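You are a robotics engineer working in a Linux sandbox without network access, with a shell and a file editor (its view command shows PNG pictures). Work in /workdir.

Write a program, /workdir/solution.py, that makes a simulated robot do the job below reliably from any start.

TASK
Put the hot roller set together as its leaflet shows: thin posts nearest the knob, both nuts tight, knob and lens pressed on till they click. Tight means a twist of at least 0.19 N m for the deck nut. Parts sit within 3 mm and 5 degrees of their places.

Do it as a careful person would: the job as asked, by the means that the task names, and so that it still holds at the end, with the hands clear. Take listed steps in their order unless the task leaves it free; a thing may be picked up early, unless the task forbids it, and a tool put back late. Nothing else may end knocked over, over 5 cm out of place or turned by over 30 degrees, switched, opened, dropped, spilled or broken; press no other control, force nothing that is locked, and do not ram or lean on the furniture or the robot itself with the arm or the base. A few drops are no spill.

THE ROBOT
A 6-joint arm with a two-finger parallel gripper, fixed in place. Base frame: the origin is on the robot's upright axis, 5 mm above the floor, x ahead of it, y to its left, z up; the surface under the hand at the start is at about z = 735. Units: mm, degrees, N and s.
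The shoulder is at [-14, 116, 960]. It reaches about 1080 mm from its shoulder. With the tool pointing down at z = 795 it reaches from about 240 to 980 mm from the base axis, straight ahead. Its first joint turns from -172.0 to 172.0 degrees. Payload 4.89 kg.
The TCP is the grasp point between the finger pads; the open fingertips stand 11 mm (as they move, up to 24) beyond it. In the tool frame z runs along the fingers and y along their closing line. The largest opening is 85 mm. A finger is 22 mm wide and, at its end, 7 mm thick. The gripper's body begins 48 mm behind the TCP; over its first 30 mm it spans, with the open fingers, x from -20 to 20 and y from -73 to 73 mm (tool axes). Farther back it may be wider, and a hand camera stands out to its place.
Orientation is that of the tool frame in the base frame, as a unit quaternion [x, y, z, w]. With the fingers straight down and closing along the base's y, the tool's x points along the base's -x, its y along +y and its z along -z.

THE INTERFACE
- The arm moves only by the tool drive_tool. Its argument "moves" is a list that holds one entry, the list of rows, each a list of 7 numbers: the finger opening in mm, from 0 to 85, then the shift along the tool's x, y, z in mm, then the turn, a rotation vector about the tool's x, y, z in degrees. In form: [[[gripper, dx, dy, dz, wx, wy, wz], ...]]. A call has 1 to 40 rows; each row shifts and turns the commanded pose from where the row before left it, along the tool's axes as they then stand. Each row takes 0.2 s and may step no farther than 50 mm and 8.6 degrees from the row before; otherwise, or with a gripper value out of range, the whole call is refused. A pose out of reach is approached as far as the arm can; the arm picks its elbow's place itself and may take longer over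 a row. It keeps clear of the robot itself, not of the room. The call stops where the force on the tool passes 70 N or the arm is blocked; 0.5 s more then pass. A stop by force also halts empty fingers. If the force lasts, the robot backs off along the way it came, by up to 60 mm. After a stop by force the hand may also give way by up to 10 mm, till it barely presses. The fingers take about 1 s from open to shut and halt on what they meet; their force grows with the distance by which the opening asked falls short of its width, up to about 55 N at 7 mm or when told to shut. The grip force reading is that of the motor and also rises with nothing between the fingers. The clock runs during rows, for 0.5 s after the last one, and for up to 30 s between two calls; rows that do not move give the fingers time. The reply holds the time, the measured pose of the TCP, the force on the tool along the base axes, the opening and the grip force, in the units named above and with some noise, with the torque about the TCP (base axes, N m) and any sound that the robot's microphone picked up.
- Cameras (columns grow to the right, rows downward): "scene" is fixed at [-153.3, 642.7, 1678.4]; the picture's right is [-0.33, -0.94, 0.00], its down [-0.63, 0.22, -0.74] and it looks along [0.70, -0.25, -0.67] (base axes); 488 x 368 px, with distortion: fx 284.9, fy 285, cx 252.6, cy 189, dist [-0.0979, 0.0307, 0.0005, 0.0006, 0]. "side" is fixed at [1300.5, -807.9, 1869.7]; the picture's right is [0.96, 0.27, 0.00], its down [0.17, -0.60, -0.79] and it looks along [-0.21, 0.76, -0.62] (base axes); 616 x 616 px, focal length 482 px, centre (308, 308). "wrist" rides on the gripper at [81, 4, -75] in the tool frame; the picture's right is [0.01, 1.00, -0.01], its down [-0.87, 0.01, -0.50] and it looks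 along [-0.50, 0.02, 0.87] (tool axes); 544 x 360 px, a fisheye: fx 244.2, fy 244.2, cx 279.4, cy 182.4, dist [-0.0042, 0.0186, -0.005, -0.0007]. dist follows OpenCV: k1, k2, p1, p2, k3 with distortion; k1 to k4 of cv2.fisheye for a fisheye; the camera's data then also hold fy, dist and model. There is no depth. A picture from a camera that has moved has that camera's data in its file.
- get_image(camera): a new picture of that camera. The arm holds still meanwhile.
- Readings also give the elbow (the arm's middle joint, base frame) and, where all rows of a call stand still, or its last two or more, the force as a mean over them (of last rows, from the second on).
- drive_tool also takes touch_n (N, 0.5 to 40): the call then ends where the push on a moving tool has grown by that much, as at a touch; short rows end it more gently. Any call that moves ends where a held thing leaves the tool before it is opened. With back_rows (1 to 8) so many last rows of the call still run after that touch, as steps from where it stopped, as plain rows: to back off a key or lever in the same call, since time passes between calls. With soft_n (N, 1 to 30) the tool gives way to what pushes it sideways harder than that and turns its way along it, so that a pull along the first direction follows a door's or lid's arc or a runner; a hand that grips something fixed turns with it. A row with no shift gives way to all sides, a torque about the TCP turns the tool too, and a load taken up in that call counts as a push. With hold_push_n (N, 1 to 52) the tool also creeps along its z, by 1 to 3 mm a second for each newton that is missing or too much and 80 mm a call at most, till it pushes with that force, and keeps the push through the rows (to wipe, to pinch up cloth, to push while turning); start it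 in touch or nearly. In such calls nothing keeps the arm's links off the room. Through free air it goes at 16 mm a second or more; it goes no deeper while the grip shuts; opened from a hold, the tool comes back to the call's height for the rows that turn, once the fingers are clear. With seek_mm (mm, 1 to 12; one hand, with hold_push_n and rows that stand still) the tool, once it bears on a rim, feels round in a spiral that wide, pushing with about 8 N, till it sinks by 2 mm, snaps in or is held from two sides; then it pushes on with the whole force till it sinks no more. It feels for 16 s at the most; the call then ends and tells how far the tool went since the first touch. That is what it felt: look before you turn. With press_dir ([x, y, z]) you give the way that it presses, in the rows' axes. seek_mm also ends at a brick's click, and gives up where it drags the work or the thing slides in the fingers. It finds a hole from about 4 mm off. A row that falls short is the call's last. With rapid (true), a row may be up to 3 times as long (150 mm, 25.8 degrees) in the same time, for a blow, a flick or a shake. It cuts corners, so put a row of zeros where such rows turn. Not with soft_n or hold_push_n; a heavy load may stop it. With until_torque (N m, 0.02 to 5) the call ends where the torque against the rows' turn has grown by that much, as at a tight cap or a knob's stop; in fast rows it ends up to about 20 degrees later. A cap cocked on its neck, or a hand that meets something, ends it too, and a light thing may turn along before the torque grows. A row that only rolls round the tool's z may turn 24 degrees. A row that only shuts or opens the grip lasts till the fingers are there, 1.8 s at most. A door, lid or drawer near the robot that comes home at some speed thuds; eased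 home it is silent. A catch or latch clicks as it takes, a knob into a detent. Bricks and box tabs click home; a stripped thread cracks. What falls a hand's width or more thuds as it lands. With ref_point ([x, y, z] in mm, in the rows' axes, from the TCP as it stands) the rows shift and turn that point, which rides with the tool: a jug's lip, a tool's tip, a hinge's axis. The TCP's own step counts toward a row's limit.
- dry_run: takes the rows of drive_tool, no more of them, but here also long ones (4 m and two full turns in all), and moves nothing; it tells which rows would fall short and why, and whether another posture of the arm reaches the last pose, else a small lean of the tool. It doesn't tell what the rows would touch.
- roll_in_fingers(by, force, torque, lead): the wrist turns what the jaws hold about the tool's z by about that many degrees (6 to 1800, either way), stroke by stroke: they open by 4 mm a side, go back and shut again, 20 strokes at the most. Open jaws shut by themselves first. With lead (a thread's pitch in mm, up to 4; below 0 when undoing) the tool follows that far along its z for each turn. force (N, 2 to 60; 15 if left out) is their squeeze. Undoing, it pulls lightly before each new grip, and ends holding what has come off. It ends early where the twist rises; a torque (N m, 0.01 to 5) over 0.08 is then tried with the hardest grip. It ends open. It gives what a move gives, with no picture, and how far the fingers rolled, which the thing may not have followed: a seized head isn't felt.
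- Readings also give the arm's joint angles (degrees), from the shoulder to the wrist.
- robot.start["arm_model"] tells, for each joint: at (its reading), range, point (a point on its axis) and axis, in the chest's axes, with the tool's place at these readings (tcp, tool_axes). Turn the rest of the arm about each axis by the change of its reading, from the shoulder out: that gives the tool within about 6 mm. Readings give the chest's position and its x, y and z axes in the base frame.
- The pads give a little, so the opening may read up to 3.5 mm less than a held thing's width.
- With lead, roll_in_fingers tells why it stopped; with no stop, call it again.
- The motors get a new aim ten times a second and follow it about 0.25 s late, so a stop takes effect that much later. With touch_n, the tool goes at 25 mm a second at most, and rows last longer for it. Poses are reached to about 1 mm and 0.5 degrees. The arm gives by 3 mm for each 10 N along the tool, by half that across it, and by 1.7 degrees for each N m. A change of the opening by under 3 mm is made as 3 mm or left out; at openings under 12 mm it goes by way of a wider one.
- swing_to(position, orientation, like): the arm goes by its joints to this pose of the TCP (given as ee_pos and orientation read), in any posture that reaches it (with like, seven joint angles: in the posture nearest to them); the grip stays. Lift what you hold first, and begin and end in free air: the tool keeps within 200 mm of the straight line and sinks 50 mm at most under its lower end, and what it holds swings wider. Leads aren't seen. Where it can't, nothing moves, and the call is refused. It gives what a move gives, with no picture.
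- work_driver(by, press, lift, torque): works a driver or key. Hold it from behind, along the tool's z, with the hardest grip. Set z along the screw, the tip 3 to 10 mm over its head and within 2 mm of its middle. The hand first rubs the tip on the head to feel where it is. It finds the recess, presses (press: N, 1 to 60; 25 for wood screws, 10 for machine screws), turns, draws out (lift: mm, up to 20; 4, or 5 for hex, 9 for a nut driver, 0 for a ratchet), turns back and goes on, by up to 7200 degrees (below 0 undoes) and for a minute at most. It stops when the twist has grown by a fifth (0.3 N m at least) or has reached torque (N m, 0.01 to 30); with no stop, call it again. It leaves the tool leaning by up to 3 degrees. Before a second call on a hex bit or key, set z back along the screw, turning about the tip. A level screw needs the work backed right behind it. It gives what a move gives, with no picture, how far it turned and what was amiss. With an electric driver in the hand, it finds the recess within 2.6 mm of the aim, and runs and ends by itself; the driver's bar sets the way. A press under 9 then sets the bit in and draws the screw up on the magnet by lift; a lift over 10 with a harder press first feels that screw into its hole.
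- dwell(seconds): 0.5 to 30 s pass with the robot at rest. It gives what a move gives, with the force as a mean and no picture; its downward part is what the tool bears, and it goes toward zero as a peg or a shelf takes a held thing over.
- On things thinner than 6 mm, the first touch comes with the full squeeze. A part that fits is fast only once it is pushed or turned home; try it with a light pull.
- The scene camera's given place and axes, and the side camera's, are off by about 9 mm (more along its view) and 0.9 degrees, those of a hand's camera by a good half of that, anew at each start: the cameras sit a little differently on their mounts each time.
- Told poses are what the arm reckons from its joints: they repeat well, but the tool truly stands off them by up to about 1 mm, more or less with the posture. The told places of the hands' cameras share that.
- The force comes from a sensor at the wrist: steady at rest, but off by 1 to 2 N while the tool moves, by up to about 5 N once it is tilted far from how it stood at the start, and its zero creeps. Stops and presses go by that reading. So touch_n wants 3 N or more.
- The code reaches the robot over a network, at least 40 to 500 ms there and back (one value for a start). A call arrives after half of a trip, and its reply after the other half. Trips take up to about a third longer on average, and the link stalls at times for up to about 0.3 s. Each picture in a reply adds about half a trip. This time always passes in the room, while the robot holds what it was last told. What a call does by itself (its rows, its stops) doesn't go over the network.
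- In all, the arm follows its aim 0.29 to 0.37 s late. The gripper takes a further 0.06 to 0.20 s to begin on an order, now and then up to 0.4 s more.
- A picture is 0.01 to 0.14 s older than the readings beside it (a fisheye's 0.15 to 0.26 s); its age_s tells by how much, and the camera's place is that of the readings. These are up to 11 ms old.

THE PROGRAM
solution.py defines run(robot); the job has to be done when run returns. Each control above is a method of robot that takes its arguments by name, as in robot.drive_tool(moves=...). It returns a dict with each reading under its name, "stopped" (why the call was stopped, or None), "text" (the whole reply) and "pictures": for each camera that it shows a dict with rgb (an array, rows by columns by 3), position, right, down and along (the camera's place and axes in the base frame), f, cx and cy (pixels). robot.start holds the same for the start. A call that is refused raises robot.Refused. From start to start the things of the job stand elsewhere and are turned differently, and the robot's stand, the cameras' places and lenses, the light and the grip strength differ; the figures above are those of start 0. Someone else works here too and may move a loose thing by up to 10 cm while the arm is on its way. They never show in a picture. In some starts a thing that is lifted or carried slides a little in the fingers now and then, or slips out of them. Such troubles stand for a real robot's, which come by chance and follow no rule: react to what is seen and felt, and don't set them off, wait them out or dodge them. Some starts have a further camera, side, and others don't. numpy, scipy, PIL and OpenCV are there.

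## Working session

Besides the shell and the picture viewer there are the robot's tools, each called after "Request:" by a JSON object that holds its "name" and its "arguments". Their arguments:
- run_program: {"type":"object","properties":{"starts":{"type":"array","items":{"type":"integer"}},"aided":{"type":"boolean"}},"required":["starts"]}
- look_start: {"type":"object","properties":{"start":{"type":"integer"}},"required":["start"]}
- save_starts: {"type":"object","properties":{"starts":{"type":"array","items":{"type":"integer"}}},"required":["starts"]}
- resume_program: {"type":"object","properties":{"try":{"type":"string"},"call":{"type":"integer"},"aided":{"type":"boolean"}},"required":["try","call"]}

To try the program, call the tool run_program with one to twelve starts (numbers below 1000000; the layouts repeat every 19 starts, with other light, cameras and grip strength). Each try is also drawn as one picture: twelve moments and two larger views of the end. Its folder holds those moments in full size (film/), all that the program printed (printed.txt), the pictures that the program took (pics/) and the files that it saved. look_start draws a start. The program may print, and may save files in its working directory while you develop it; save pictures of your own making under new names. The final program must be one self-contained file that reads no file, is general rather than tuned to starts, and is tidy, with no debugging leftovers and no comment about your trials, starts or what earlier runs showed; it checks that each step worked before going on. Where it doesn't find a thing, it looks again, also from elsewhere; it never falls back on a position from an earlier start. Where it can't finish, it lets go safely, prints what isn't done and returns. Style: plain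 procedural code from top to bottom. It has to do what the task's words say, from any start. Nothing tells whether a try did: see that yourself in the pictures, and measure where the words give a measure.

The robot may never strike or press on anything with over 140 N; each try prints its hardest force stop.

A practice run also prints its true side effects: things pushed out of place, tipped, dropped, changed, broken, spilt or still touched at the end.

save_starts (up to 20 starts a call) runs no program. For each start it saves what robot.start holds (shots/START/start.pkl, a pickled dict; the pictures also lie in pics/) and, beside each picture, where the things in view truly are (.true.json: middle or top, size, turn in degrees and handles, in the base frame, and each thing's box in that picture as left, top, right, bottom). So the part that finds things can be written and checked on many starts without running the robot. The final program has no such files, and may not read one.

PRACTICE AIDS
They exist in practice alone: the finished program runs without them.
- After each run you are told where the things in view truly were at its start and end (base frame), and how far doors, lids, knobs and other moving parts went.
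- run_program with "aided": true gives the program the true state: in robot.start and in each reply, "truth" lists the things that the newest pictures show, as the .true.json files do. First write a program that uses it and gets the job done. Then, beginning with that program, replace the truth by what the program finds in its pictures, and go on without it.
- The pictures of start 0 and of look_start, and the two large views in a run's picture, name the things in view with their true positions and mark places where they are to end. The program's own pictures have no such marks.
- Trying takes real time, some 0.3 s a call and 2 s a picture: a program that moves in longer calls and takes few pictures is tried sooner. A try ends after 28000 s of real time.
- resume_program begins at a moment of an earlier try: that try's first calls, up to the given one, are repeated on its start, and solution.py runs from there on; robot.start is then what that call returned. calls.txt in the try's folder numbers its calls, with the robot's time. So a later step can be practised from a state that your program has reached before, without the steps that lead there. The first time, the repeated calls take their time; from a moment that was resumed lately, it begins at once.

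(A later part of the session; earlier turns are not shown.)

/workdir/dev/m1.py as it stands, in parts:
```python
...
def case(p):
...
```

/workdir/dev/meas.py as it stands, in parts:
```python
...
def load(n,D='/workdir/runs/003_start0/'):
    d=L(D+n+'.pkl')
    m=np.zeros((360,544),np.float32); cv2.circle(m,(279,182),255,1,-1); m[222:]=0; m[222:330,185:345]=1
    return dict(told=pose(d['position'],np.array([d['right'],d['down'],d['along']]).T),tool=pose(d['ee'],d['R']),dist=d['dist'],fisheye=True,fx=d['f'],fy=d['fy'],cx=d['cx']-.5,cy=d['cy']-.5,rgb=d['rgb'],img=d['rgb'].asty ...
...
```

Request:
{"name": "run_program", "arguments": {"starts": [70,71,72,73,74,75,76,77,78,79,80,81]}}

```text
start 70: the program ran to its end; ended at 1210 s after 494 calls; force stops 0; side effects: none; picture: runs/021_start70/film.png
truly, at the start (base frame, mm): roller case middle [586.0, 399.0, 771.0], turned 44.0 degrees; thin post heater middle [319.0, 480.0, 778.0], turned -32.0 degrees; small hot roller middle [459.0, 189.0, 775.0], turned -142.0 degrees; small hot roller middle [651.0, 112.0, 775.0], turned -136.0 degrees; small hot roller middle [424.0, 243.0, 775.0], turned 60.0 degrees; medium post heater middle [373.0, 535.0, 778.0], turned -44.0 degrees; medium hot roller middle [628.0, 202.0, 775.0], turned -101.0 degrees; medium hot roller middle [757.0, 278.0, 775.0], turned -179.0 degrees; medium hot roller middle [736.0, 222.0, 775.0], turned -10.0 degrees; thick post heater middle [461.0, 642.0, 778.0], turned 30.0 degrees; large hot roller middle [520.0, 174.0, 775.0], turned 11.0 degrees; large hot roller middle [849.0, 29.0, 775.0], turned 70.0 degrees; large hot roller middle [534.0, -26.0, 775.0], turned 41.0 degrees; roller deck middle [928.0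, 264.0, 757.0], turned -137.0 degrees; roller lid middle [386.0, 771.0, 793.0], turned 136.0 degrees; deck nut middle [192.0, 581.0, 753.0], turned 59.0 degrees
truly, at the end (base frame, mm): roller case middle [584.0, 399.0, 771.0], turned 43.0 degrees; thin post heater middle [607.0, 374.0, 793.0], turned -136.0 degrees; small hot roller middle [607.0, 375.0, 808.0], turned -148.0 degrees; small hot roller middle [647.0, 412.0, 808.0], turned -122.0 degrees; small hot roller middle [567.0, 336.0, 808.0], turned 59.0 degrees; medium post heater middle [569.0, 415.0, 793.0], turned -137.0 degrees; medium hot roller middle [529.0, 377.0, 808.0], turned -104.0 degrees; medium hot roller middle [569.0, 415.0, 808.0], turned 164.0 degrees; medium hot roller middle [609.0, 453.0, 808.0], turned -12.0 degrees; thick post heater middle [531.0, 455.0, 793.0], turned -137.0 degrees; large hot roller middle [490.0, 417.0, 808.0], turned 40.0 degrees; large hot roller middle [571.0, 493.0, 808.0], turned 132.0 degrees; large hot roller middle [531.0, 455.0, 808.0], turned 84.0 degrees; roller deck middle [569.0, 415.0, 786.0], turned 43.0 degrees; roller lid middle [569.0, 414.0, 826.0], turned 134.0 degrees; deck nut middle [647.0, 489.0, 786.0], turned 178.0 degrees
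Nut tightened with 0.31 N m.
Nut tightened with 0.43 N m.
The hot roller set is put together.

start 71: the program ran to its end; ended at 1108 s after 495 calls; force stops 0; side effects: none; picture: runs/021_start71/film.png
truly, at the start (base frame, mm): roller case middle [476.0, 444.0, 768.0], turned -54.0 degrees; thin post heater middle [267.0, 334.0, 774.0], turned -53.0 degrees; small hot roller middle [709.0, 90.0, 772.0], turned -33.0 degrees; small hot roller middle [520.0, 248.0, 772.0], turned -144.0 degrees; small hot roller middle [550.0, 139.0, 772.0], turned 158.0 degrees; medium post heater middle [161.0, 514.0, 774.0], turned 32.0 degrees; medium hot roller middle [752.0, 115.0, 772.0], turned 97.0 degrees; medium hot roller middle [567.0, 25.0, 772.0], turned -4.0 degrees; medium hot roller middle [613.0, 341.0, 772.0], turned 134.0 degrees; thick post heater middle [275.0, 592.0, 774.0], turned -20.0 degrees; large hot roller middle [445.0, 190.0, 772.0], turned -19.0 degrees; large hot roller middle [696.0, 34.0, 772.0], turned -15.0 degrees; large hot roller middle [698.0, 198.0, 772.0], turned -156.0 degrees; roller deck middle [883.0, 257.0, 755.0], turned -131.0 degrees; roller lid middle [418.0, 812.0, 788.0], turned -110.0 degrees; deck nut middle [65.0, 540.0, 751.0], turned 36.0 degrees
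truly, at the end (base frame, mm): roller case middle [476.0, 444.0, 768.0], turned -54.0 degrees; thin post heater middle [452.0, 426.0, 788.0], turned -54.0 degrees; small hot roller middle [482.0, 386.0, 802.0], turned 33.0 degrees; small hot roller middle [422.0, 467.0, 802.0], turned -122.0 degrees; small hot roller middle [452.0, 426.0, 802.0], turned -135.0 degrees; medium post heater middle [493.0, 457.0, 788.0], turned -54.0 degrees; medium hot roller middle [492.0, 457.0, 802.0], turned 179.0 degrees; medium hot roller middle [523.0, 417.0, 802.0], turned 3.0 degrees; medium hot roller middle [462.0, 498.0, 802.0], turned 155.0 degrees; thick post heater middle [534.0, 486.0, 788.0], turned -53.0 degrees; large hot roller middle [504.0, 527.0, 802.0], turned 32.0 degrees; large hot roller middle [565.0, 446.0, 802.0], turned 21.0 degrees; large hot roller middle [534.0, 487.0, 802.0], turned -75.0 degrees; roller deck middle [493.0, 456.0, 781.0], turned -54.0 degrees; roller lid middle [493.0, 457.0, 818.0], turned -144.0 degrees; deck nut middle [551.0, 377.0, 782.0], turned 68.0 degrees
Nut tightened with 0.35 N m.
Nut tightened with 0.37 N m.
The hot roller set is put together.

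start 72: the program ran to its end; ended at 1165 s after 503 calls; force stops 0; side effects: none; picture: runs/021_start72/film.png
truly, at the start (base frame, mm): roller case middle [669.0, -352.0, 770.0], turned -121.0 degrees; thin post heater middle [633.0, -52.0, 777.0], turned 89.0 degrees; small hot roller middle [340.0, -543.0, 774.0], turned -23.0 degrees; small hot roller middle [502.0, -323.0, 774.0], turned -97.0 degrees; small hot roller middle [295.0, -497.0, 774.0], turned 48.0 degrees; medium post heater middle [858.0, -139.0, 777.0], turned 33.0 degrees; medium hot roller middle [451.0, -497.0, 774.0], turned -78.0 degrees; medium hot roller middle [589.0, -605.0, 774.0], turned -139.0 degrees; medium hot roller middle [637.0, -516.0, 774.0], turned 108.0 degrees; thick post heater middle [748.0, -112.0, 777.0], turned -172.0 degrees; large hot roller middle [301.0, -409.0, 774.0], turned 179.0 degrees; large hot roller middle [491.0, -232.0, 774.0], turned 156.0 degrees; large hot roller middle [581.0, -515.0, 774.0], turned -152.0 degrees; roller deck middle [555.0, -738.0, 756.0], turned 142.0 degrees; roller lid middle [1047.0, -230.0, 791.0], turned 39.0 degrees; deck nut middle [704.0, 42.0, 753.0], turned 56.0 degrees
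truly, at the end (base frame, mm): roller case middle [670.0, -352.0, 770.0], turned -121.0 degrees; thin post heater middle [642.0, -336.0, 791.0], turned 59.0 degrees; small hot roller middle [642.0, -335.0, 806.0], turned -8.0 degrees; small hot roller middle [669.0, -288.0, 806.0], turned -83.0 degrees; small hot roller middle [615.0, -382.0, 806.0], turned 63.0 degrees; medium post heater middle [689.0, -364.0, 791.0], turned 59.0 degrees; medium hot roller middle [661.0, -411.0, 806.0], turned -94.0 degrees; medium hot roller middle [689.0, -364.0, 806.0], turned -154.0 degrees; medium hot roller middle [716.0, -318.0, 806.0], turned -178.0 degrees; thick post heater middle [735.0, -392.0, 791.0], turned -121.0 degrees; large hot roller middle [707.0, -438.0, 806.0], turned 178.0 degrees; large hot roller middle [736.0, -392.0, 806.0], turned 124.0 degrees; large hot roller middle [764.0, -345.0, 806.0], turned -156.0 degrees; roller deck middle [689.0, -364.0, 784.0], turned -121.0 degrees; roller lid middle [689.0, -364.0, 823.0], turned 59.0 degrees; deck nut middle [635.0, -453.0, 785.0], turned 161.0 degrees
Nut tightened with 0.39 N m.
Nut tightened with 0.35 N m.
The hot roller set is put together.

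start 73: the program ran to its end; ended at 1149 s after 536 calls; force stops 0; side effects: none; picture: runs/021_start73/film.png
truly, at the start (base frame, mm): roller case middle [685.0, 74.0, 767.0], turned -81.0 degrees; thin post heater middle [509.0, 276.0, 773.0], turned 98.0 degrees; small hot roller middle [381.0, -21.0, 770.0], turned -61.0 degrees; small hot roller middle [355.0, -98.0, 770.0], turned -75.0 degrees; small hot roller middle [723.0, -130.0, 770.0], turned -49.0 degrees; medium post heater middle [373.0, 271.0, 773.0], turned 73.0 degrees; medium hot roller middle [695.0, -267.0, 770.0], turned 179.0 degrees; medium hot roller middle [459.0, -366.0, 770.0], turned 100.0 degrees; medium hot roller middle [504.0, 73.0, 770.0], turned -96.0 degrees; thick post heater middle [631.0, 404.0, 773.0], turned 77.0 degrees; large hot roller middle [668.0, -401.0, 770.0], turned -81.0 degrees; large hot roller middle [571.0, -282.0, 770.0], turned 165.0 degrees; large hot roller middle [566.0, -143.0, 770.0], turned -36.0 degrees; roller deck middle [852.0, -250.0, 753.0], turned -65.0 degrees; roller lid middle [892.0, 422.0, 786.0], turned -99.0 degrees; deck nut middle [808.0, -77.0, 750.0], turned 165.0 degrees
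truly, at the end (base frame, mm): roller case middle [685.0, 75.0, 767.0], turned -82.0 degrees; thin post heater middle [655.0, 71.0, 786.0], turned 98.0 degrees; small hot roller middle [655.0, 70.0, 801.0], turned -53.0 degrees; small hot roller middle [662.0, 21.0, 801.0], turned -52.0 degrees; small hot roller middle [647.0, 121.0, 801.0], turned -41.0 degrees; medium post heater middle [707.0, 78.0, 786.0], turned -82.0 degrees; medium hot roller middle [707.0, 78.0, 801.0], turned 172.0 degrees; medium hot roller middle [714.0, 27.0, 801.0], turned 124.0 degrees; medium hot roller middle [700.0, 129.0, 801.0], turned -73.0 degrees; thick post heater middle [757.0, 85.0, 786.0], turned 98.0 degrees; large hot roller middle [764.0, 35.0, 801.0], turned -57.0 degrees; large hot roller middle [757.0, 85.0, 801.0], turned -12.0 degrees; large hot roller middle [750.0, 136.0, 801.0], turned -28.0 degrees; roller deck middle [706.0, 78.0, 780.0], turned -82.0 degrees; roller lid middle [707.0, 77.0, 817.0], turned -82.0 degrees; deck nut middle [692.0, 176.0, 780.0], turned -29.0 degrees
Nut tightened with 0.36 N m.
Nut tightened with 0.29 N m.
Looking again: the large roller slipped.
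The hot roller set is put together.

start 74: the program ran to its end; ended at 1262 s after 531 calls; force stops 0; side effects: none; picture: runs/021_start74/film.png
truly, at the start (base frame, mm): roller case middle [433.0, 528.0, 764.0], turned -43.0 degrees; thin post heater middle [1.0, 590.0, 770.0], turned 88.0 degrees; small hot roller middle [625.0, 220.0, 767.0], turned 24.0 degrees; small hot roller middle [626.0, 587.0, 767.0], turned -103.0 degrees; small hot roller middle [560.0, 369.0, 767.0], turned 13.0 degrees; medium post heater middle [205.0, 623.0, 770.0], turned 9.0 degrees; medium hot roller middle [482.0, 182.0, 767.0], turned 85.0 degrees; medium hot roller middle [360.0, 193.0, 767.0], turned 156.0 degrees; medium hot roller middle [335.0, 376.0, 767.0], turned -177.0 degrees; thick post heater middle [282.0, 696.0, 770.0], turned -2.0 degrees; large hot roller middle [493.0, 333.0, 767.0], turned 158.0 degrees; large hot roller middle [296.0, 406.0, 767.0], turned -72.0 degrees; large hot roller middle [437.0, 202.0, 767.0], turned -108.0 degrees; roller deck middle [776.0, 352.0, 750.0], turned -43.0 degrees; roller lid middle [365.0, 943.0, 784.0], turned -143.0 degrees; deck nut middle [93.0, 431.0, 746.0], turned 112.0 degrees
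truly, at the end (base frame, mm): roller case middle [433.0, 528.0, 764.0], turned -44.0 degrees; thin post heater middle [411.0, 504.0, 784.0], turned 137.0 degrees; small hot roller middle [450.0, 468.0, 799.0], turned 26.0 degrees; small hot roller middle [411.0, 505.0, 799.0], turned -116.0 degrees; small hot roller middle [372.0, 541.0, 799.0], turned 30.0 degrees; medium post heater middle [448.0, 544.0, 784.0], turned -44.0 degrees; medium hot roller middle [487.0, 507.0, 799.0], turned 142.0 degrees; medium hot roller middle [448.0, 544.0, 799.0], turned -38.0 degrees; medium hot roller middle [409.0, 581.0, 799.0], turned -160.0 degrees; thick post heater middle [484.0, 582.0, 784.0], turned -43.0 degrees; large hot roller middle [484.0, 582.0, 799.0], turned 129.0 degrees; large hot roller middle [446.0, 619.0, 799.0], turned -55.0 degrees; large hot roller middle [523.0, 546.0, 799.0], turned -46.0 degrees; roller deck middle [447.0, 543.0, 777.0], turned -43.0 degrees; roller lid middle [448.0, 543.0, 816.0], turned -134.0 degrees; deck nut middle [522.0, 473.0, 778.0], turned -81.0 degrees
Looking again: the thin heater slipped.
Looking again: the thick heater slipped.
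Nut tightened with 0.37 N m.
Nut tightened with 0.36 N m.
The hot roller set is put together.

start 75: the program ran to its end; ended at 1108 s after 523 calls; force stops 0; side effects: none; picture: runs/021_start75/film.png
truly, at the start (base frame, mm): roller case middle [405.0, 639.0, 772.0], turned -50.0 degrees; thin post heater middle [93.0, 516.0, 779.0], turned 153.0 degrees; small hot roller middle [325.0, 424.0, 776.0], turned -49.0 degrees; small hot roller middle [549.0, 523.0, 776.0], turned 151.0 degrees; small hot roller middle [746.0, 262.0, 776.0], turned 165.0 degrees; medium post heater middle [112.0, 841.0, 779.0], turned 41.0 degrees; medium hot roller middle [540.0, 390.0, 776.0], turned 81.0 degrees; medium hot roller middle [514.0, 167.0, 776.0], turned 150.0 degrees; medium hot roller middle [599.0, 583.0, 776.0], turned -116.0 degrees; thick post heater middle [280.0, 736.0, 779.0], turned -136.0 degrees; large hot roller middle [485.0, 303.0, 776.0], turned -39.0 degrees; large hot roller middle [478.0, 380.0, 776.0], turned 2.0 degrees; large hot roller middle [654.0, 544.0, 776.0], turned 63.0 degrees; roller deck middle [849.0, 480.0, 759.0], turned 37.0 degrees; roller lid middle [290.0, 948.0, 792.0], turned -55.0 degrees; deck nut middle [33.0, 647.0, 756.0], turned 87.0 degrees
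truly, at the end (base frame, mm): roller case middle [400.0, 637.0, 772.0], turned -56.0 degrees; thin post heater middle [375.0, 621.0, 792.0], turned 124.0 degrees; small hot roller middle [347.0, 662.0, 806.0], turned -46.0 degrees; small hot roller middle [375.0, 620.0, 806.0], turned -173.0 degrees; small hot roller middle [403.0, 580.0, 806.0], turned -146.0 degrees; medium post heater middle [417.0, 648.0, 792.0], turned -56.0 degrees; medium hot roller middle [417.0, 648.0, 806.0], turned 130.0 degrees; medium hot roller middle [445.0, 607.0, 806.0], turned -141.0 degrees; medium hot roller middle [388.0, 690.0, 806.0], turned -112.0 degrees; thick post heater middle [458.0, 677.0, 792.0], turned 124.0 degrees; large hot roller middle [485.0, 636.0, 806.0], turned 40.0 degrees; large hot roller middle [458.0, 676.0, 806.0], turned 66.0 degrees; large hot roller middle [430.0, 718.0, 806.0], turned 97.0 degrees; roller deck middle [417.0, 649.0, 785.0], turned -56.0 degrees; roller lid middle [417.0, 648.0, 821.0], turned -56.0 degrees; deck nut middle [470.0, 568.0, 786.0], turned -49.0 degrees
Nut tightened with 0.36 N m.
Nut tightened with 0.36 N m.
The hot roller set is put together.

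start 76: the program ran to its end; ended at 1231 s after 541 calls; force stops 0; side effects: none; picture: runs/021_start76/film.png
truly, at the start (base frame, mm): roller case middle [646.0, 257.0, 759.0], turned -45.0 degrees; thin post heater middle [398.0, 243.0, 766.0], turned 74.0 degrees; small hot roller middle [622.0, -54.0, 763.0], turned 115.0 degrees; small hot roller middle [809.0, -113.0, 763.0], turned 76.0 degrees; small hot roller middle [631.0, 46.0, 763.0], turned 60.0 degrees; medium post heater middle [468.0, 447.0, 766.0], turned 83.0 degrees; medium hot roller middle [469.0, 45.0, 763.0], turned 85.0 degrees; medium hot roller middle [715.0, -14.0, 763.0], turned 11.0 degrees; medium hot roller middle [739.0, 28.0, 763.0], turned -63.0 degrees; thick post heater middle [210.0, 350.0, 766.0], turned 114.0 degrees; large hot roller middle [773.0, 376.0, 763.0], turned -165.0 degrees; large hot roller middle [882.0, 24.0, 763.0], turned 118.0 degrees; large hot roller middle [757.0, -49.0, 763.0], turned -156.0 degrees; roller deck middle [1063.0, 167.0, 745.0], turned -47.0 degrees; roller lid middle [511.0, 658.0, 779.0], turned -42.0 degrees; deck nut middle [556.0, 384.0, 742.0], turned 26.0 degrees
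truly, at the end (base frame, mm): roller case middle [646.0, 254.0, 759.0], turned -44.0 degrees; thin post heater middle [624.0, 232.0, 779.0], turned 136.0 degrees; small hot roller middle [624.0, 232.0, 794.0], turned 146.0 degrees; small hot roller middle [662.0, 194.0, 794.0], turned 92.0 degrees; small hot roller middle [587.0, 268.0, 794.0], turned 91.0 degrees; medium post heater middle [661.0, 270.0, 779.0], turned 135.0 degrees; medium hot roller middle [698.0, 233.0, 794.0], turned 101.0 degrees; medium hot roller middle [662.0, 270.0, 794.0], turned 26.0 degrees; medium hot roller middle [624.0, 306.0, 794.0], turned -79.0 degrees; thick post heater middle [698.0, 308.0, 779.0], turned -45.0 degrees; large hot roller middle [660.0, 344.0, 794.0], turned -164.0 degrees; large hot roller middle [698.0, 307.0, 794.0], turned 134.0 degrees; large hot roller middle [735.0, 271.0, 794.0], turned -140.0 degrees; roller deck middle [660.0, 270.0, 773.0], turned -44.0 degrees; roller lid middle [661.0, 269.0, 811.0], turned -45.0 degrees; deck nut middle [588.0, 341.0, 773.0], turned -36.0 degrees
Nut tightened with 0.48 N m.
Nut tightened with 0.27 N m.
The hot roller set is put together.

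start 77: the program ran to its end; ended at 1134 s after 514 calls; force stops 0; side effects: none; picture: runs/021_start77/film.png
truly, at the start (base frame, mm): roller case middle [697.0, 399.0, 769.0], turned -50.0 degrees; thin post heater middle [436.0, 562.0, 776.0], turned 134.0 degrees; small hot roller middle [460.0, 335.0, 773.0], turned 139.0 degrees; small hot roller middle [854.0, 123.0, 773.0], turned 159.0 degrees; small hot roller middle [755.0, 12.0, 773.0], turned 105.0 degrees; medium post heater middle [411.0, 466.0, 776.0], turned -70.0 degrees; medium hot roller middle [776.0, 137.0, 773.0], turned -176.0 degrees; medium hot roller middle [666.0, -22.0, 773.0], turned -114.0 degrees; medium hot roller middle [786.0, 181.0, 773.0], turned 15.0 degrees; thick post heater middle [363.0, 395.0, 776.0], turned 110.0 degrees; large hot roller middle [1006.0, 30.0, 773.0], turned -12.0 degrees; large hot roller middle [666.0, 178.0, 773.0], turned 62.0 degrees; large hot roller middle [589.0, 113.0, 773.0], turned -67.0 degrees; roller deck middle [981.0, 221.0, 754.0], turned -48.0 degrees; roller lid middle [495.0, 716.0, 791.0], turned -107.0 degrees; deck nut middle [272.0, 517.0, 750.0], turned 104.0 degrees
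truly, at the end (base frame, mm): roller case middle [697.0, 399.0, 769.0], turned -50.0 degrees; thin post heater middle [672.0, 377.0, 791.0], turned 131.0 degrees; small hot roller middle [635.0, 421.0, 807.0], turned 134.0 degrees; small hot roller middle [671.0, 377.0, 807.0], turned 169.0 degrees; small hot roller middle [709.0, 333.0, 807.0], turned 131.0 degrees; medium post heater middle [715.0, 415.0, 791.0], turned -50.0 degrees; medium hot roller middle [716.0, 414.0, 807.0], turned -180.0 degrees; medium hot roller middle [752.0, 371.0, 807.0], turned -104.0 degrees; medium hot roller middle [679.0, 458.0, 807.0], turned -19.0 degrees; thick post heater middle [759.0, 452.0, 791.0], turned 130.0 degrees; large hot roller middle [796.0, 408.0, 807.0], turned -17.0 degrees; large hot roller middle [723.0, 495.0, 807.0], turned 72.0 degrees; large hot roller middle [760.0, 452.0, 807.0], turned -72.0 degrees; roller deck middle [716.0, 414.0, 784.0], turned -50.0 degrees; roller lid middle [715.0, 414.0, 825.0], turned -140.0 degrees; deck nut middle [786.0, 330.0, 784.0], turned -85.0 degrees
Nut tightened with 0.34 N m.
Nut tightened with 0.35 N m.
The hot roller set is put together.

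start 78: the program ran to its end; ended at 1180 s after 500 calls; force stops 0; side effects: none; picture: runs/021_start78/film.png
truly, at the start (base frame, mm): roller case middle [424.0, 442.0, 758.0], turned -122.0 degrees; thin post heater middle [217.0, 529.0, 765.0], turned -47.0 degrees; small hot roller middle [711.0, 13.0, 762.0], turned -55.0 degrees; small hot roller middle [590.0, 563.0, 762.0], turned -80.0 degrees; small hot roller middle [531.0, 191.0, 762.0], turned 113.0 degrees; medium post heater middle [212.0, 610.0, 765.0], turned -48.0 degrees; medium hot roller middle [368.0, 274.0, 762.0], turned 147.0 degrees; medium hot roller middle [694.0, 479.0, 762.0], turned 174.0 degrees; medium hot roller middle [632.0, 172.0, 762.0], turned 150.0 degrees; thick post heater middle [273.0, 633.0, 765.0], turned -31.0 degrees; large hot roller middle [780.0, 125.0, 762.0], turned -40.0 degrees; large hot roller middle [589.0, 297.0, 762.0], turned -59.0 degrees; large hot roller middle [515.0, 48.0, 762.0], turned -23.0 degrees; roller deck middle [763.0, 301.0, 744.0], turned 50.0 degrees; roller lid middle [344.0, 813.0, 779.0], turned -25.0 degrees; deck nut middle [112.0, 649.0, 741.0], turned 20.0 degrees
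truly, at the end (base frame, mm): roller case middle [423.0, 441.0, 758.0], turned -122.0 degrees; thin post heater middle [396.0, 458.0, 779.0], turned -122.0 degrees; small hot roller middle [396.0, 458.0, 794.0], turned -13.0 degrees; small hot roller middle [368.0, 412.0, 794.0], turned -82.0 degrees; small hot roller middle [426.0, 504.0, 794.0], turned 140.0 degrees; medium post heater middle [442.0, 429.0, 779.0], turned -122.0 degrees; medium hot roller middle [443.0, 429.0, 794.0], turned 130.0 degrees; medium hot roller middle [472.0, 475.0, 794.0], turned 142.0 degrees; medium hot roller middle [413.0, 383.0, 794.0], turned 163.0 degrees; thick post heater middle [488.0, 401.0, 779.0], turned -122.0 degrees; large hot roller middle [459.0, 355.0, 794.0], turned -13.0 degrees; large hot roller middle [516.0, 447.0, 794.0], turned -46.0 degrees; large hot roller middle [489.0, 401.0, 794.0], turned 19.0 degrees; roller deck middle [443.0, 430.0, 772.0], turned -122.0 degrees; roller lid middle [442.0, 430.0, 811.0], turned -32.0 degrees; deck nut middle [387.0, 341.0, 773.0], turned 137.0 degrees
Nut tightened with 0.42 N m.
Nut tightened with 0.32 N m.
The hot roller set is put together.

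start 79: the program ran to its end; ended at 1077 s after 494 calls; force stops 0; side effects: none; picture: runs/021_start79/film.png
truly, at the start (base frame, mm): roller case middle [494.0, 524.0, 768.0], turned -41.0 degrees; thin post heater middle [169.0, 599.0, 775.0], turned 47.0 degrees; small hot roller middle [310.0, 275.0, 772.0], turned -142.0 degrees; small hot roller middle [682.0, 565.0, 772.0], turned 3.0 degrees; small hot roller middle [472.0, 304.0, 772.0], turned 2.0 degrees; medium post heater middle [262.0, 686.0, 775.0], turned -40.0 degrees; medium hot roller middle [558.0, 293.0, 772.0], turned -152.0 degrees; medium hot roller middle [565.0, 159.0, 772.0], turned 143.0 degrees; medium hot roller middle [708.0, 409.0, 772.0], turned 139.0 degrees; thick post heater middle [292.0, 437.0, 775.0], turned -13.0 degrees; large hot roller middle [613.0, 392.0, 772.0], turned -54.0 degrees; large hot roller middle [653.0, 77.0, 772.0], turned 153.0 degrees; large hot roller middle [764.0, 153.0, 772.0], turned 21.0 degrees; roller deck middle [854.0, 322.0, 753.0], turned 45.0 degrees; roller lid middle [346.0, 836.0, 789.0], turned -45.0 degrees; deck nut middle [196.0, 774.0, 750.0], turned 179.0 degrees
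truly, at the end (base frame, mm): roller case middle [494.0, 524.0, 768.0], turned -41.0 degrees; thin post heater middle [473.0, 499.0, 789.0], turned -41.0 degrees; small hot roller middle [515.0, 463.0, 805.0], turned -63.0 degrees; small hot roller middle [472.0, 499.0, 805.0], turned -7.0 degrees; small hot roller middle [431.0, 536.0, 805.0], turned 66.0 degrees; medium post heater middle [510.0, 541.0, 789.0], turned -41.0 degrees; medium hot roller middle [510.0, 541.0, 805.0], turned -167.0 degrees; medium hot roller middle [552.0, 505.0, 805.0], turned 147.0 degrees; medium hot roller middle [468.0, 578.0, 805.0], turned 173.0 degrees; thick post heater middle [546.0, 583.0, 789.0], turned -41.0 degrees; large hot roller middle [505.0, 620.0, 805.0], turned -50.0 degrees; large hot roller middle [588.0, 546.0, 805.0], turned 157.0 degrees; large hot roller middle [546.0, 583.0, 805.0], turned 25.0 degrees; roller deck middle [509.0, 540.0, 782.0], turned -41.0 degrees; roller lid middle [509.0, 541.0, 822.0], turned -41.0 degrees; deck nut middle [590.0, 471.0, 783.0], turned 43.0 degrees
Looking again: the fingers missed the nut.
Nut tightened with 0.41 N m.
Nut tightened with 0.41 N m.
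The hot roller set is put together.

start 80: the program ran to its end; ended at 1114 s after 494 calls; force stops 0; side effects: none; picture: runs/021_start80/film.png
truly, at the start (base frame, mm): roller case middle [783.0, 3.0, 770.0], turned -94.0 degrees; thin post heater middle [696.0, 266.0, 777.0], turned -85.0 degrees; small hot roller middle [717.0, -202.0, 774.0], turned 167.0 degrees; small hot roller middle [585.0, -404.0, 774.0], turned -156.0 degrees; small hot roller middle [640.0, -465.0, 774.0], turned -34.0 degrees; medium post heater middle [761.0, 245.0, 777.0], turned -107.0 degrees; medium hot roller middle [581.0, 123.0, 774.0], turned 66.0 degrees; medium hot roller middle [461.0, -174.0, 774.0], turned 99.0 degrees; medium hot roller middle [663.0, -379.0, 774.0], turned 92.0 degrees; thick post heater middle [515.0, 118.0, 777.0], turned 91.0 degrees; large hot roller middle [773.0, -178.0, 774.0], turned -58.0 degrees; large hot roller middle [558.0, -463.0, 774.0], turned -2.0 degrees; large hot roller middle [595.0, -225.0, 774.0], turned -165.0 degrees; roller deck middle [862.0, -403.0, 756.0], turned -43.0 degrees; roller lid middle [905.0, 316.0, 791.0], turned -95.0 degrees; deck nut middle [452.0, 226.0, 753.0], turned -177.0 degrees
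truly, at the end (base frame, mm): roller case middle [782.0, 3.0, 770.0], turned -94.0 degrees; thin post heater middle [749.0, 5.0, 791.0], turned -94.0 degrees; small hot roller middle [753.0, 59.0, 807.0], turned -167.0 degrees; small hot roller middle [749.0, 5.0, 807.0], turned -142.0 degrees; small hot roller middle [745.0, -49.0, 807.0], turned -19.0 degrees; medium post heater middle [804.0, 1.0, 791.0], turned -94.0 degrees; medium hot roller middle [808.0, 55.0, 807.0], turned 63.0 degrees; medium hot roller middle [804.0, 1.0, 807.0], turned 95.0 degrees; medium hot roller middle [800.0, -54.0, 807.0], turned 87.0 degrees; thick post heater middle [858.0, -3.0, 791.0], turned 86.0 degrees; large hot roller middle [862.0, 52.0, 807.0], turned -61.0 degrees; large hot roller middle [854.0, -57.0, 807.0], turned 9.0 degrees; large hot roller middle [858.0, -3.0, 807.0], turned 177.0 degrees; roller deck middle [803.0, 1.0, 784.0], turned -94.0 degrees; roller lid middle [805.0, 0.0, 824.0], turned -94.0 degrees; deck nut middle [797.0, -104.0, 785.0], turned -171.0 degrees
Nut tightened with 0.42 N m.
Nut tightened with 0.26 N m.
The hot roller set is put together.

start 81: the program ran to its end; ended at 1217 s after 527 calls; force stops 0; side effects: none; picture: runs/021_start81/film.png
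truly, at the start (base frame, mm): roller case middle [525.0, 445.0, 770.0], turned -40.0 degrees; thin post heater middle [375.0, 636.0, 777.0], turned -49.0 degrees; small hot roller middle [749.0, 406.0, 774.0], turned -78.0 degrees; small hot roller middle [720.0, 213.0, 774.0], turned 96.0 degrees; small hot roller middle [526.0, 90.0, 774.0], turned -4.0 degrees; medium post heater middle [379.0, 735.0, 777.0], turned 149.0 degrees; medium hot roller middle [708.0, 313.0, 774.0], turned -43.0 degrees; medium hot roller middle [646.0, 284.0, 774.0], turned 18.0 degrees; medium hot roller middle [688.0, 62.0, 774.0], turned 107.0 degrees; thick post heater middle [322.0, 548.0, 777.0], turned 145.0 degrees; large hot roller middle [840.0, 106.0, 774.0], turned 98.0 degrees; large hot roller middle [593.0, 188.0, 774.0], turned -75.0 degrees; large hot roller middle [390.0, 330.0, 774.0], turned 131.0 degrees; roller deck middle [951.0, 365.0, 757.0], turned 43.0 degrees; roller lid middle [450.0, 833.0, 790.0], turned -116.0 degrees; deck nut middle [254.0, 389.0, 754.0], turned -157.0 degrees
truly, at the end (base frame, mm): roller case middle [525.0, 445.0, 770.0], turned -40.0 degrees; thin post heater middle [506.0, 422.0, 790.0], turned -40.0 degrees; small hot roller middle [466.0, 455.0, 804.0], turned -59.0 degrees; small hot roller middle [506.0, 422.0, 804.0], turned 116.0 degrees; small hot roller middle [545.0, 389.0, 804.0], turned 15.0 degrees; medium post heater middle [539.0, 461.0, 790.0], turned 140.0 degrees; medium hot roller middle [540.0, 461.0, 804.0], turned -53.0 degrees; medium hot roller middle [500.0, 494.0, 804.0], turned 37.0 degrees; medium hot roller middle [578.0, 428.0, 804.0], turned 112.0 degrees; thick post heater middle [572.0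, 500.0, 790.0], turned 139.0 degrees; large hot roller middle [610.0, 467.0, 804.0], turned 117.0 degrees; large hot roller middle [572.0, 499.0, 804.0], turned -71.0 degrees; large hot roller middle [533.0, 533.0, 804.0], turned 121.0 degrees; roller deck middle [538.0, 461.0, 783.0], turned -41.0 degrees; roller lid middle [539.0, 461.0, 820.0], turned -130.0 degrees; deck nut middle [464.0, 524.0, 784.0], turned 59.0 degrees
Nut tightened with 0.39 N m.
Nut tightened with 0.31 N m.
The hot roller set is put together.
```

```bash
cd /workdir && cat > dev/ends.py <<'E'
import numpy as np
# case(x y z yaw); thin(x y z yaw) 3 rollers; medium ...; thick ...; deck; lid; nut
D={70:"584 399 771 43;607 374 793 -136;607 375 808;647 412 808;567 336 808;569 415 793 -137;529 377 808;569 415 808;609 453 808;531 455 793 -137;490 417 808;571 493 808;531 455 808;569 415 786 43;569 414 826 134;647 489 786",
71:"476 444 768 -54;452 426 788 -54;482 386 802;422 467 802;452 426 802;493 457 788 -54;492 457 802;523 417 802;462 498 802;534 486 788 -53;504 527 802;565 446 802;534 487 802;493 456 781 -54;493 457 818 -144;551 377 782",
72:"670 -352 770 -121;642 -336 791 59;642 -335 806;669 -288 806;615 -382 806;689 -364 791 59;661 -411 806;689 -364 806;716 -318 806;735 -392 791 -121;707 -438 806;736 -392 806;764 -345 806;689 -364 784 -121;689 -364 823 59;635 -453 785",
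73:"685 75 767 -82;655 71 786 98;655 70 801;662 21 801;647 121 801;707 78 786 -82;707 78 801;714 27 801;700 129 801;757 85 786 98;764 35 801;757 85 801;750 136 801;706 78 780 -82;707 77 817 -82;692 176 780",
74:"433 528 764 -44;411 504 784 137;450 468 799;411 505 799;372 541 799;448 544 784 -44;487 507 799;448 544 799;409 581 799;484 582 784 -43;484 582 799;446 619 799;523 546 799;447 543 777 -43;448 543 816 -134;522 473 778",
75:"400 637 772 -56;375 621 792 124;347 662 806;375 620 806;403 580 806;417 648 792 -56;417 648 806;445 607 806;388 690 806;458 677 792 124;485 636 806;458 676 806;430 718 806;417 649 785 -56;417 648 821 -56;470 568 786",
76:"646 254 759 -44;624 232 779 136;624 232 794;662 194 794;587 268 794;661 270 779 135;698 233 794;662 270 794;624 306 794;698 308 779 -45;660 344 794;698 307 794;735 271 794;660 270 773 -44;661 269 811 -45;588 341 773",
77:"697 399 769 -50;672 377 791 131;635 421 807;671 377 807;709 333 807;715 415 791 -50;716 414 807;752 371 807;679 458 807;759 452 791 130;796 408 807;723 495 807;760 452 807;716 414 784 -50;715 414 825 -140;786 330 784",
78:"423 441 758 -122;396 458 779 -122;396 458 794;368 412 794;426 504 794;442 429 779 -122;443 429 794;472 475 794;413 383 794;488 401 779 -122;459 355 794;516 447 794;489 401 794;443 430 772 -122;442 430 811 -32;387 341 773",
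79:"494 524 768 -41;473 499 789 -41;515 463 805;472 499 805;431 536 805;510 541 789 -41;510 541 805;552 505 805;468 578 805;546 583 789 -41;505 620 805;588 546 805;546 583 805;509 540 782 -41;509 541 822 -41;590 471 783",
80:"782 3 770 -94;749 5 791 -94;753 59 807;749 5 807;745 -49 807;804 1 791 -94;808 55 807;804 1 807;800 -54 807;858 -3 791 86;862 52 807;854 -57 807;858 -3 807;803 1 784 -94;805 0 824 -94;797 -104 785",
81:"525 445 770 -40;506 422 790 -40;466 455 804;506 422 804;545 389 804;539 461 790 140;540 461 804;500 494 804;578 428 804;572 500 790 139;610 467 804;572 499 804;533 533 804;538 461 783 -41;539 461 820 -130;464 524 784"}
for s,t in D.items():
    P=[list(map(float,p.split())) for p in t.split(';')]; c=P[0]; a=np.radians(c[3]); R=np.array([[np.cos(a),-np.sin(a),0],[np.sin(a),np.cos(a),0],[0,0,1]])
    Lc=np.array([(np.array(p[:3])-c[:3])@R for p in P[1:]]); N=[]
    for i,l in enumerate(Lc):
        N.append((0 if i%4==0 else 54*round(l[0]/54),22+54*(i//4-1),21 if i%4==0 else 36.1) if i<12 else [(0,22,14),(0,22,52.6),(104*np.sign(l[0]),22,14.5)][i-12])
    N=np.array(N); k=(N*Lc).sum()/(N*N).sum(); e=np.linalg.norm(Lc-k*N,axis=1)
    print(s,'scale %.3f worst %.1f mm, %.0f deg'%(k,e.max(),max(abs((p[3]-c[3]+45)%90-45) for p in P if len(p)>3)))
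E
python3 dev/ends.py; python3 - <<'E'
import glob,cv2,numpy as np,os
ims=[]
for s in range(70,82):
    f=sorted(glob.glob(f'/workdir/runs/021_start{s}/pics/*wrist*.png'),key=lambda f:int(os.path.basename(f).split('_')[0]))[-1]
    im=cv2.imread(f); cv2.putText(im,str(s),(5,25),0,.8,(0,255,255),2); ims.append(im)
cv2.imwrite('/workdir/v/a.png',np.vstack([np.hstack(ims[i:i+3]) for i in range(0,12,3)]))
E
md5sum solution.py runs/021_start70/solution.py; cat runs/021_start74/printed.txt; head -3 runs/021_start74/calls.txt
```

```text
70 scale 1.025 worst 1.9 mm, 1 deg
71 scale 0.944 worst 2.1 mm, 1 deg
72 scale 1.006 worst 1.7 mm, 0 deg
73 scale 0.951 worst 1.6 mm, 0 deg
74 scale 0.983 worst 1.7 mm, 1 deg
75 scale 0.927 worst 1.9 mm, 0 deg
76 scale 0.976 worst 1.2 mm, 1 deg
77 scale 1.063 worst 1.6 mm, 1 deg
78 scale 1.003 worst 1.6 mm, 0 deg
79 scale 1.031 worst 1.7 mm, 0 deg
80 scale 1.012 worst 1.8 mm, 0 deg
81 scale 0.945 worst 1.6 mm, 1 deg
75c17f3fd6be885627c7d89d71404187  solution.py
75c17f3fd6be885627c7d89d71404187  runs/021_start70/solution.py
Looking again: the thin heater slipped.
Looking again: the thick heater slipped.
Nut tightened with 0.37 N m.
Nut tightened with 0.36 N m.
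The hot roller set is put together.
1 1.8 s drive_tool
2 5.6 s drive_tool
3 5.8 s get_image
```

View /workdir/v/a.png

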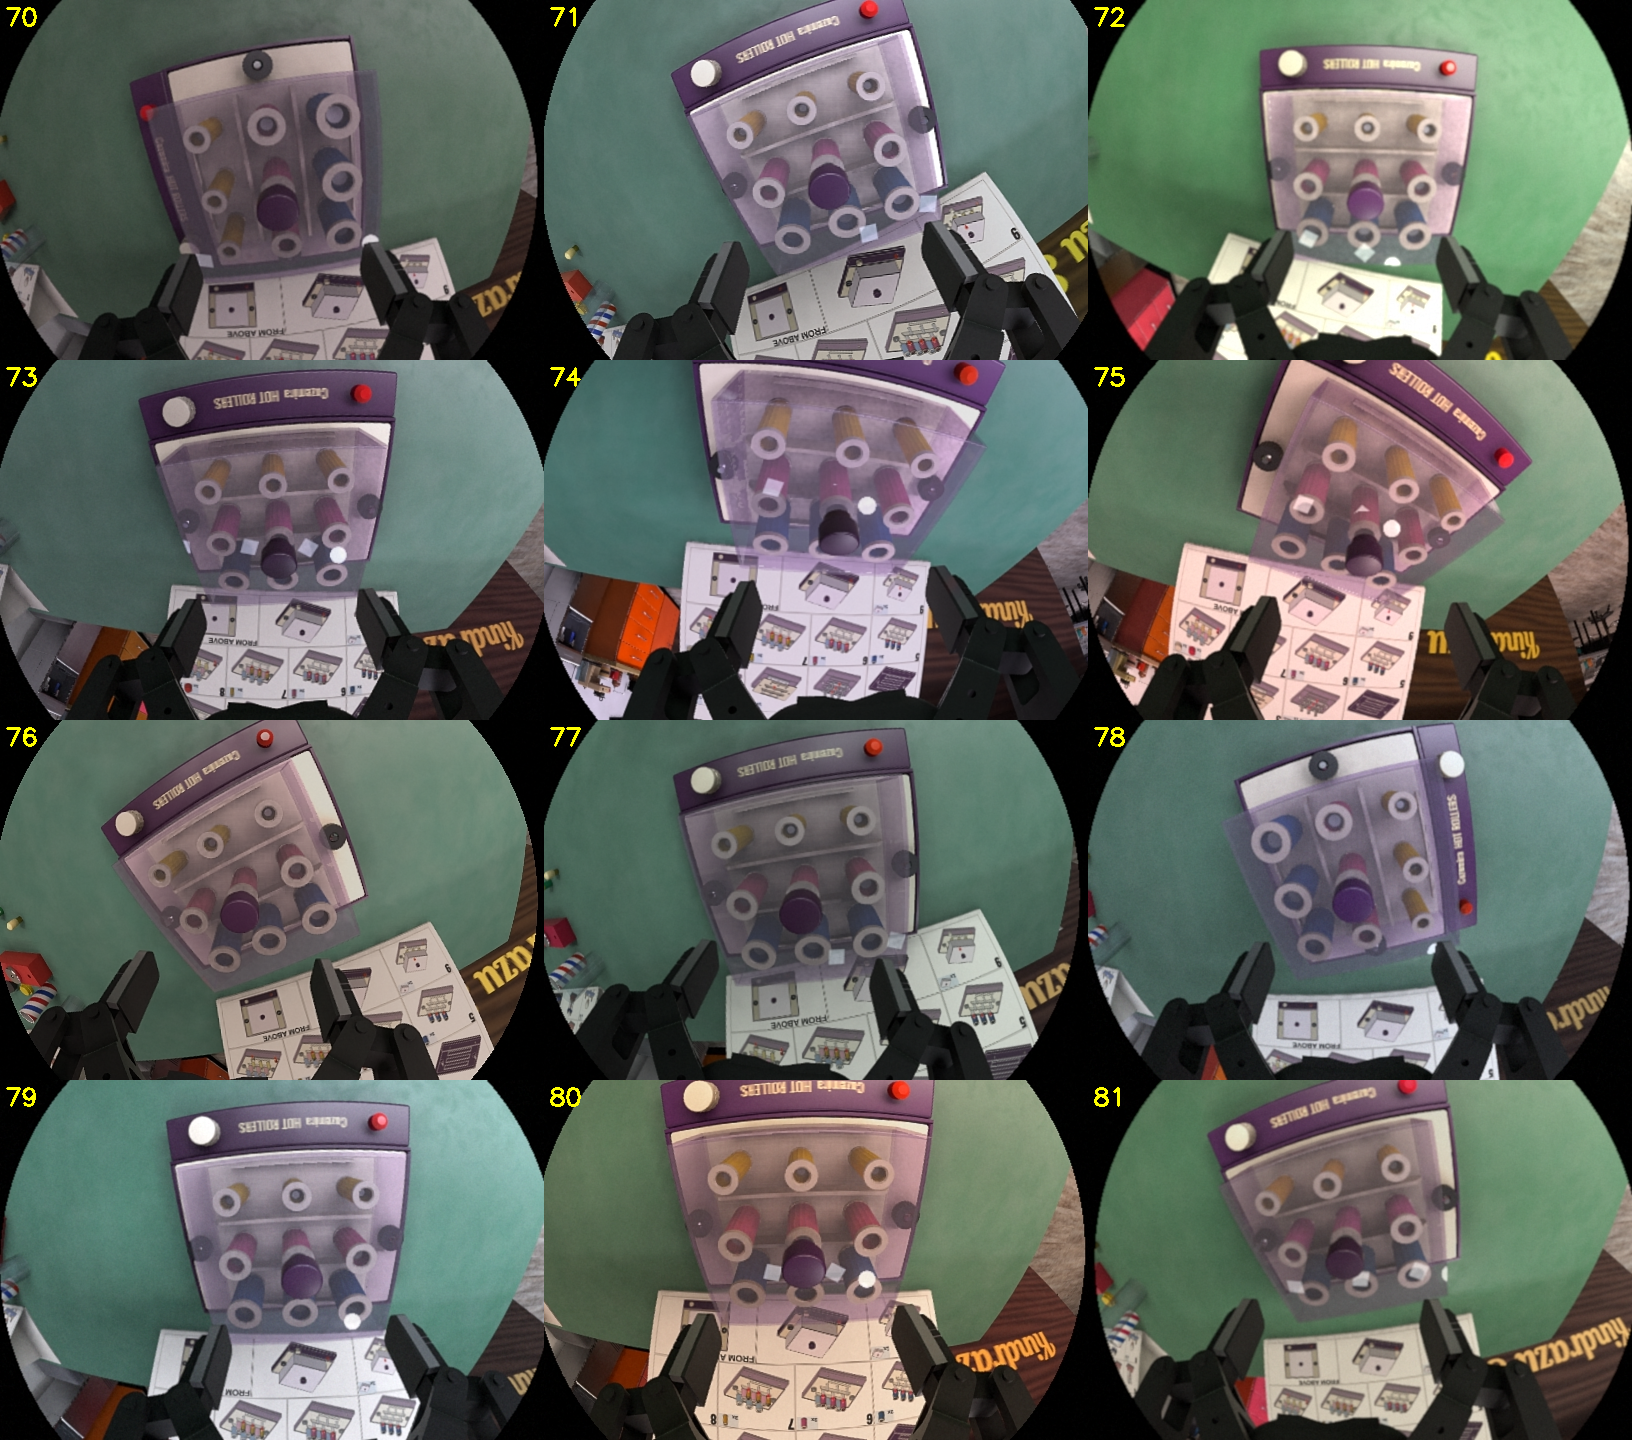

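```bash
cd /workdir && python3 - <<'E'
import glob,cv2,numpy as np,os
rows=[]
for s in (73,74,79):
    calls=[l.split() for l in open(f'/workdir/runs/021_start{s}/calls.txt')]
    ns=[int(c[0]) for c in calls if c[-1]=='get_image']
    fs=sorted(glob.glob(f'/workdir/runs/021_start{s}/pics/*wrist*.png'),key=lambda f:int(os.path.basename(f).split('_')[0]))[-len(ns):]
    import json
    z=[json.load(open(f[:-4]+'.json'))['position'][2] for f in fs]
    i=13
    while i<len(ns)-4:
        if ns[i+3]-ns[i]<=7 and min(z[i:i+2])>990 :
            print(s,ns[i]); ims=[]
            for k in (i-2,i-1,i,i+1):
                im=cv2.resize(cv2.imread(fs[k]),None,fx=.8,fy=.8); cv2.putText(im,f'{s}:{ns[k]}',(5,22),0,.7,(0,255,255),2); ims.append(im)
            rows.append(np.hstack(ims)); i+=9
        else: i+=1
cv2.imwrite('/workdir/v/a.png',np.vstack(rows[:6]))
E
```

```text
73 170
73 299
74 36
74 87
79 104
```

View /workdir/v/a.png

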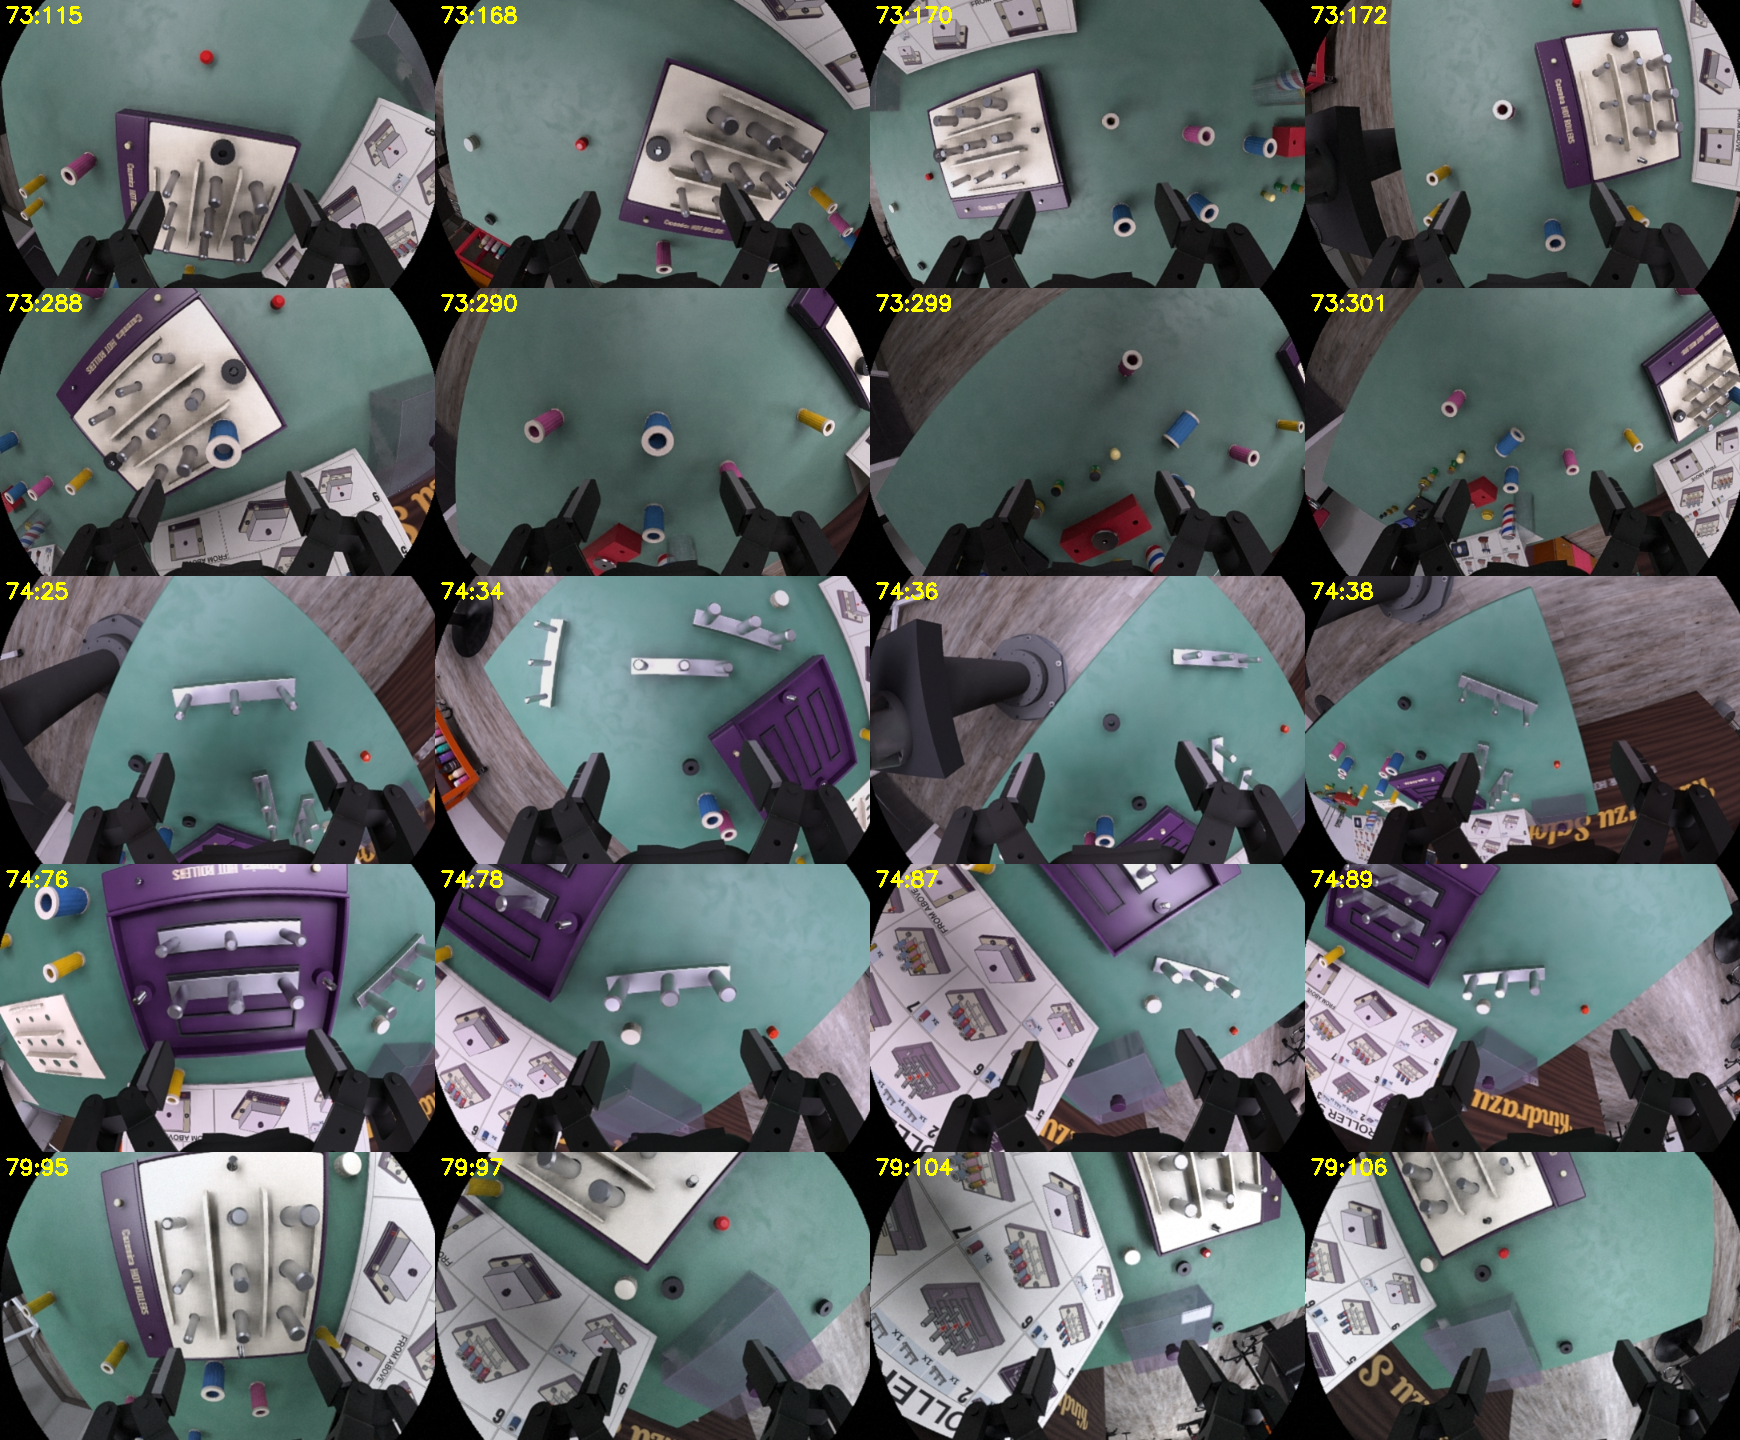

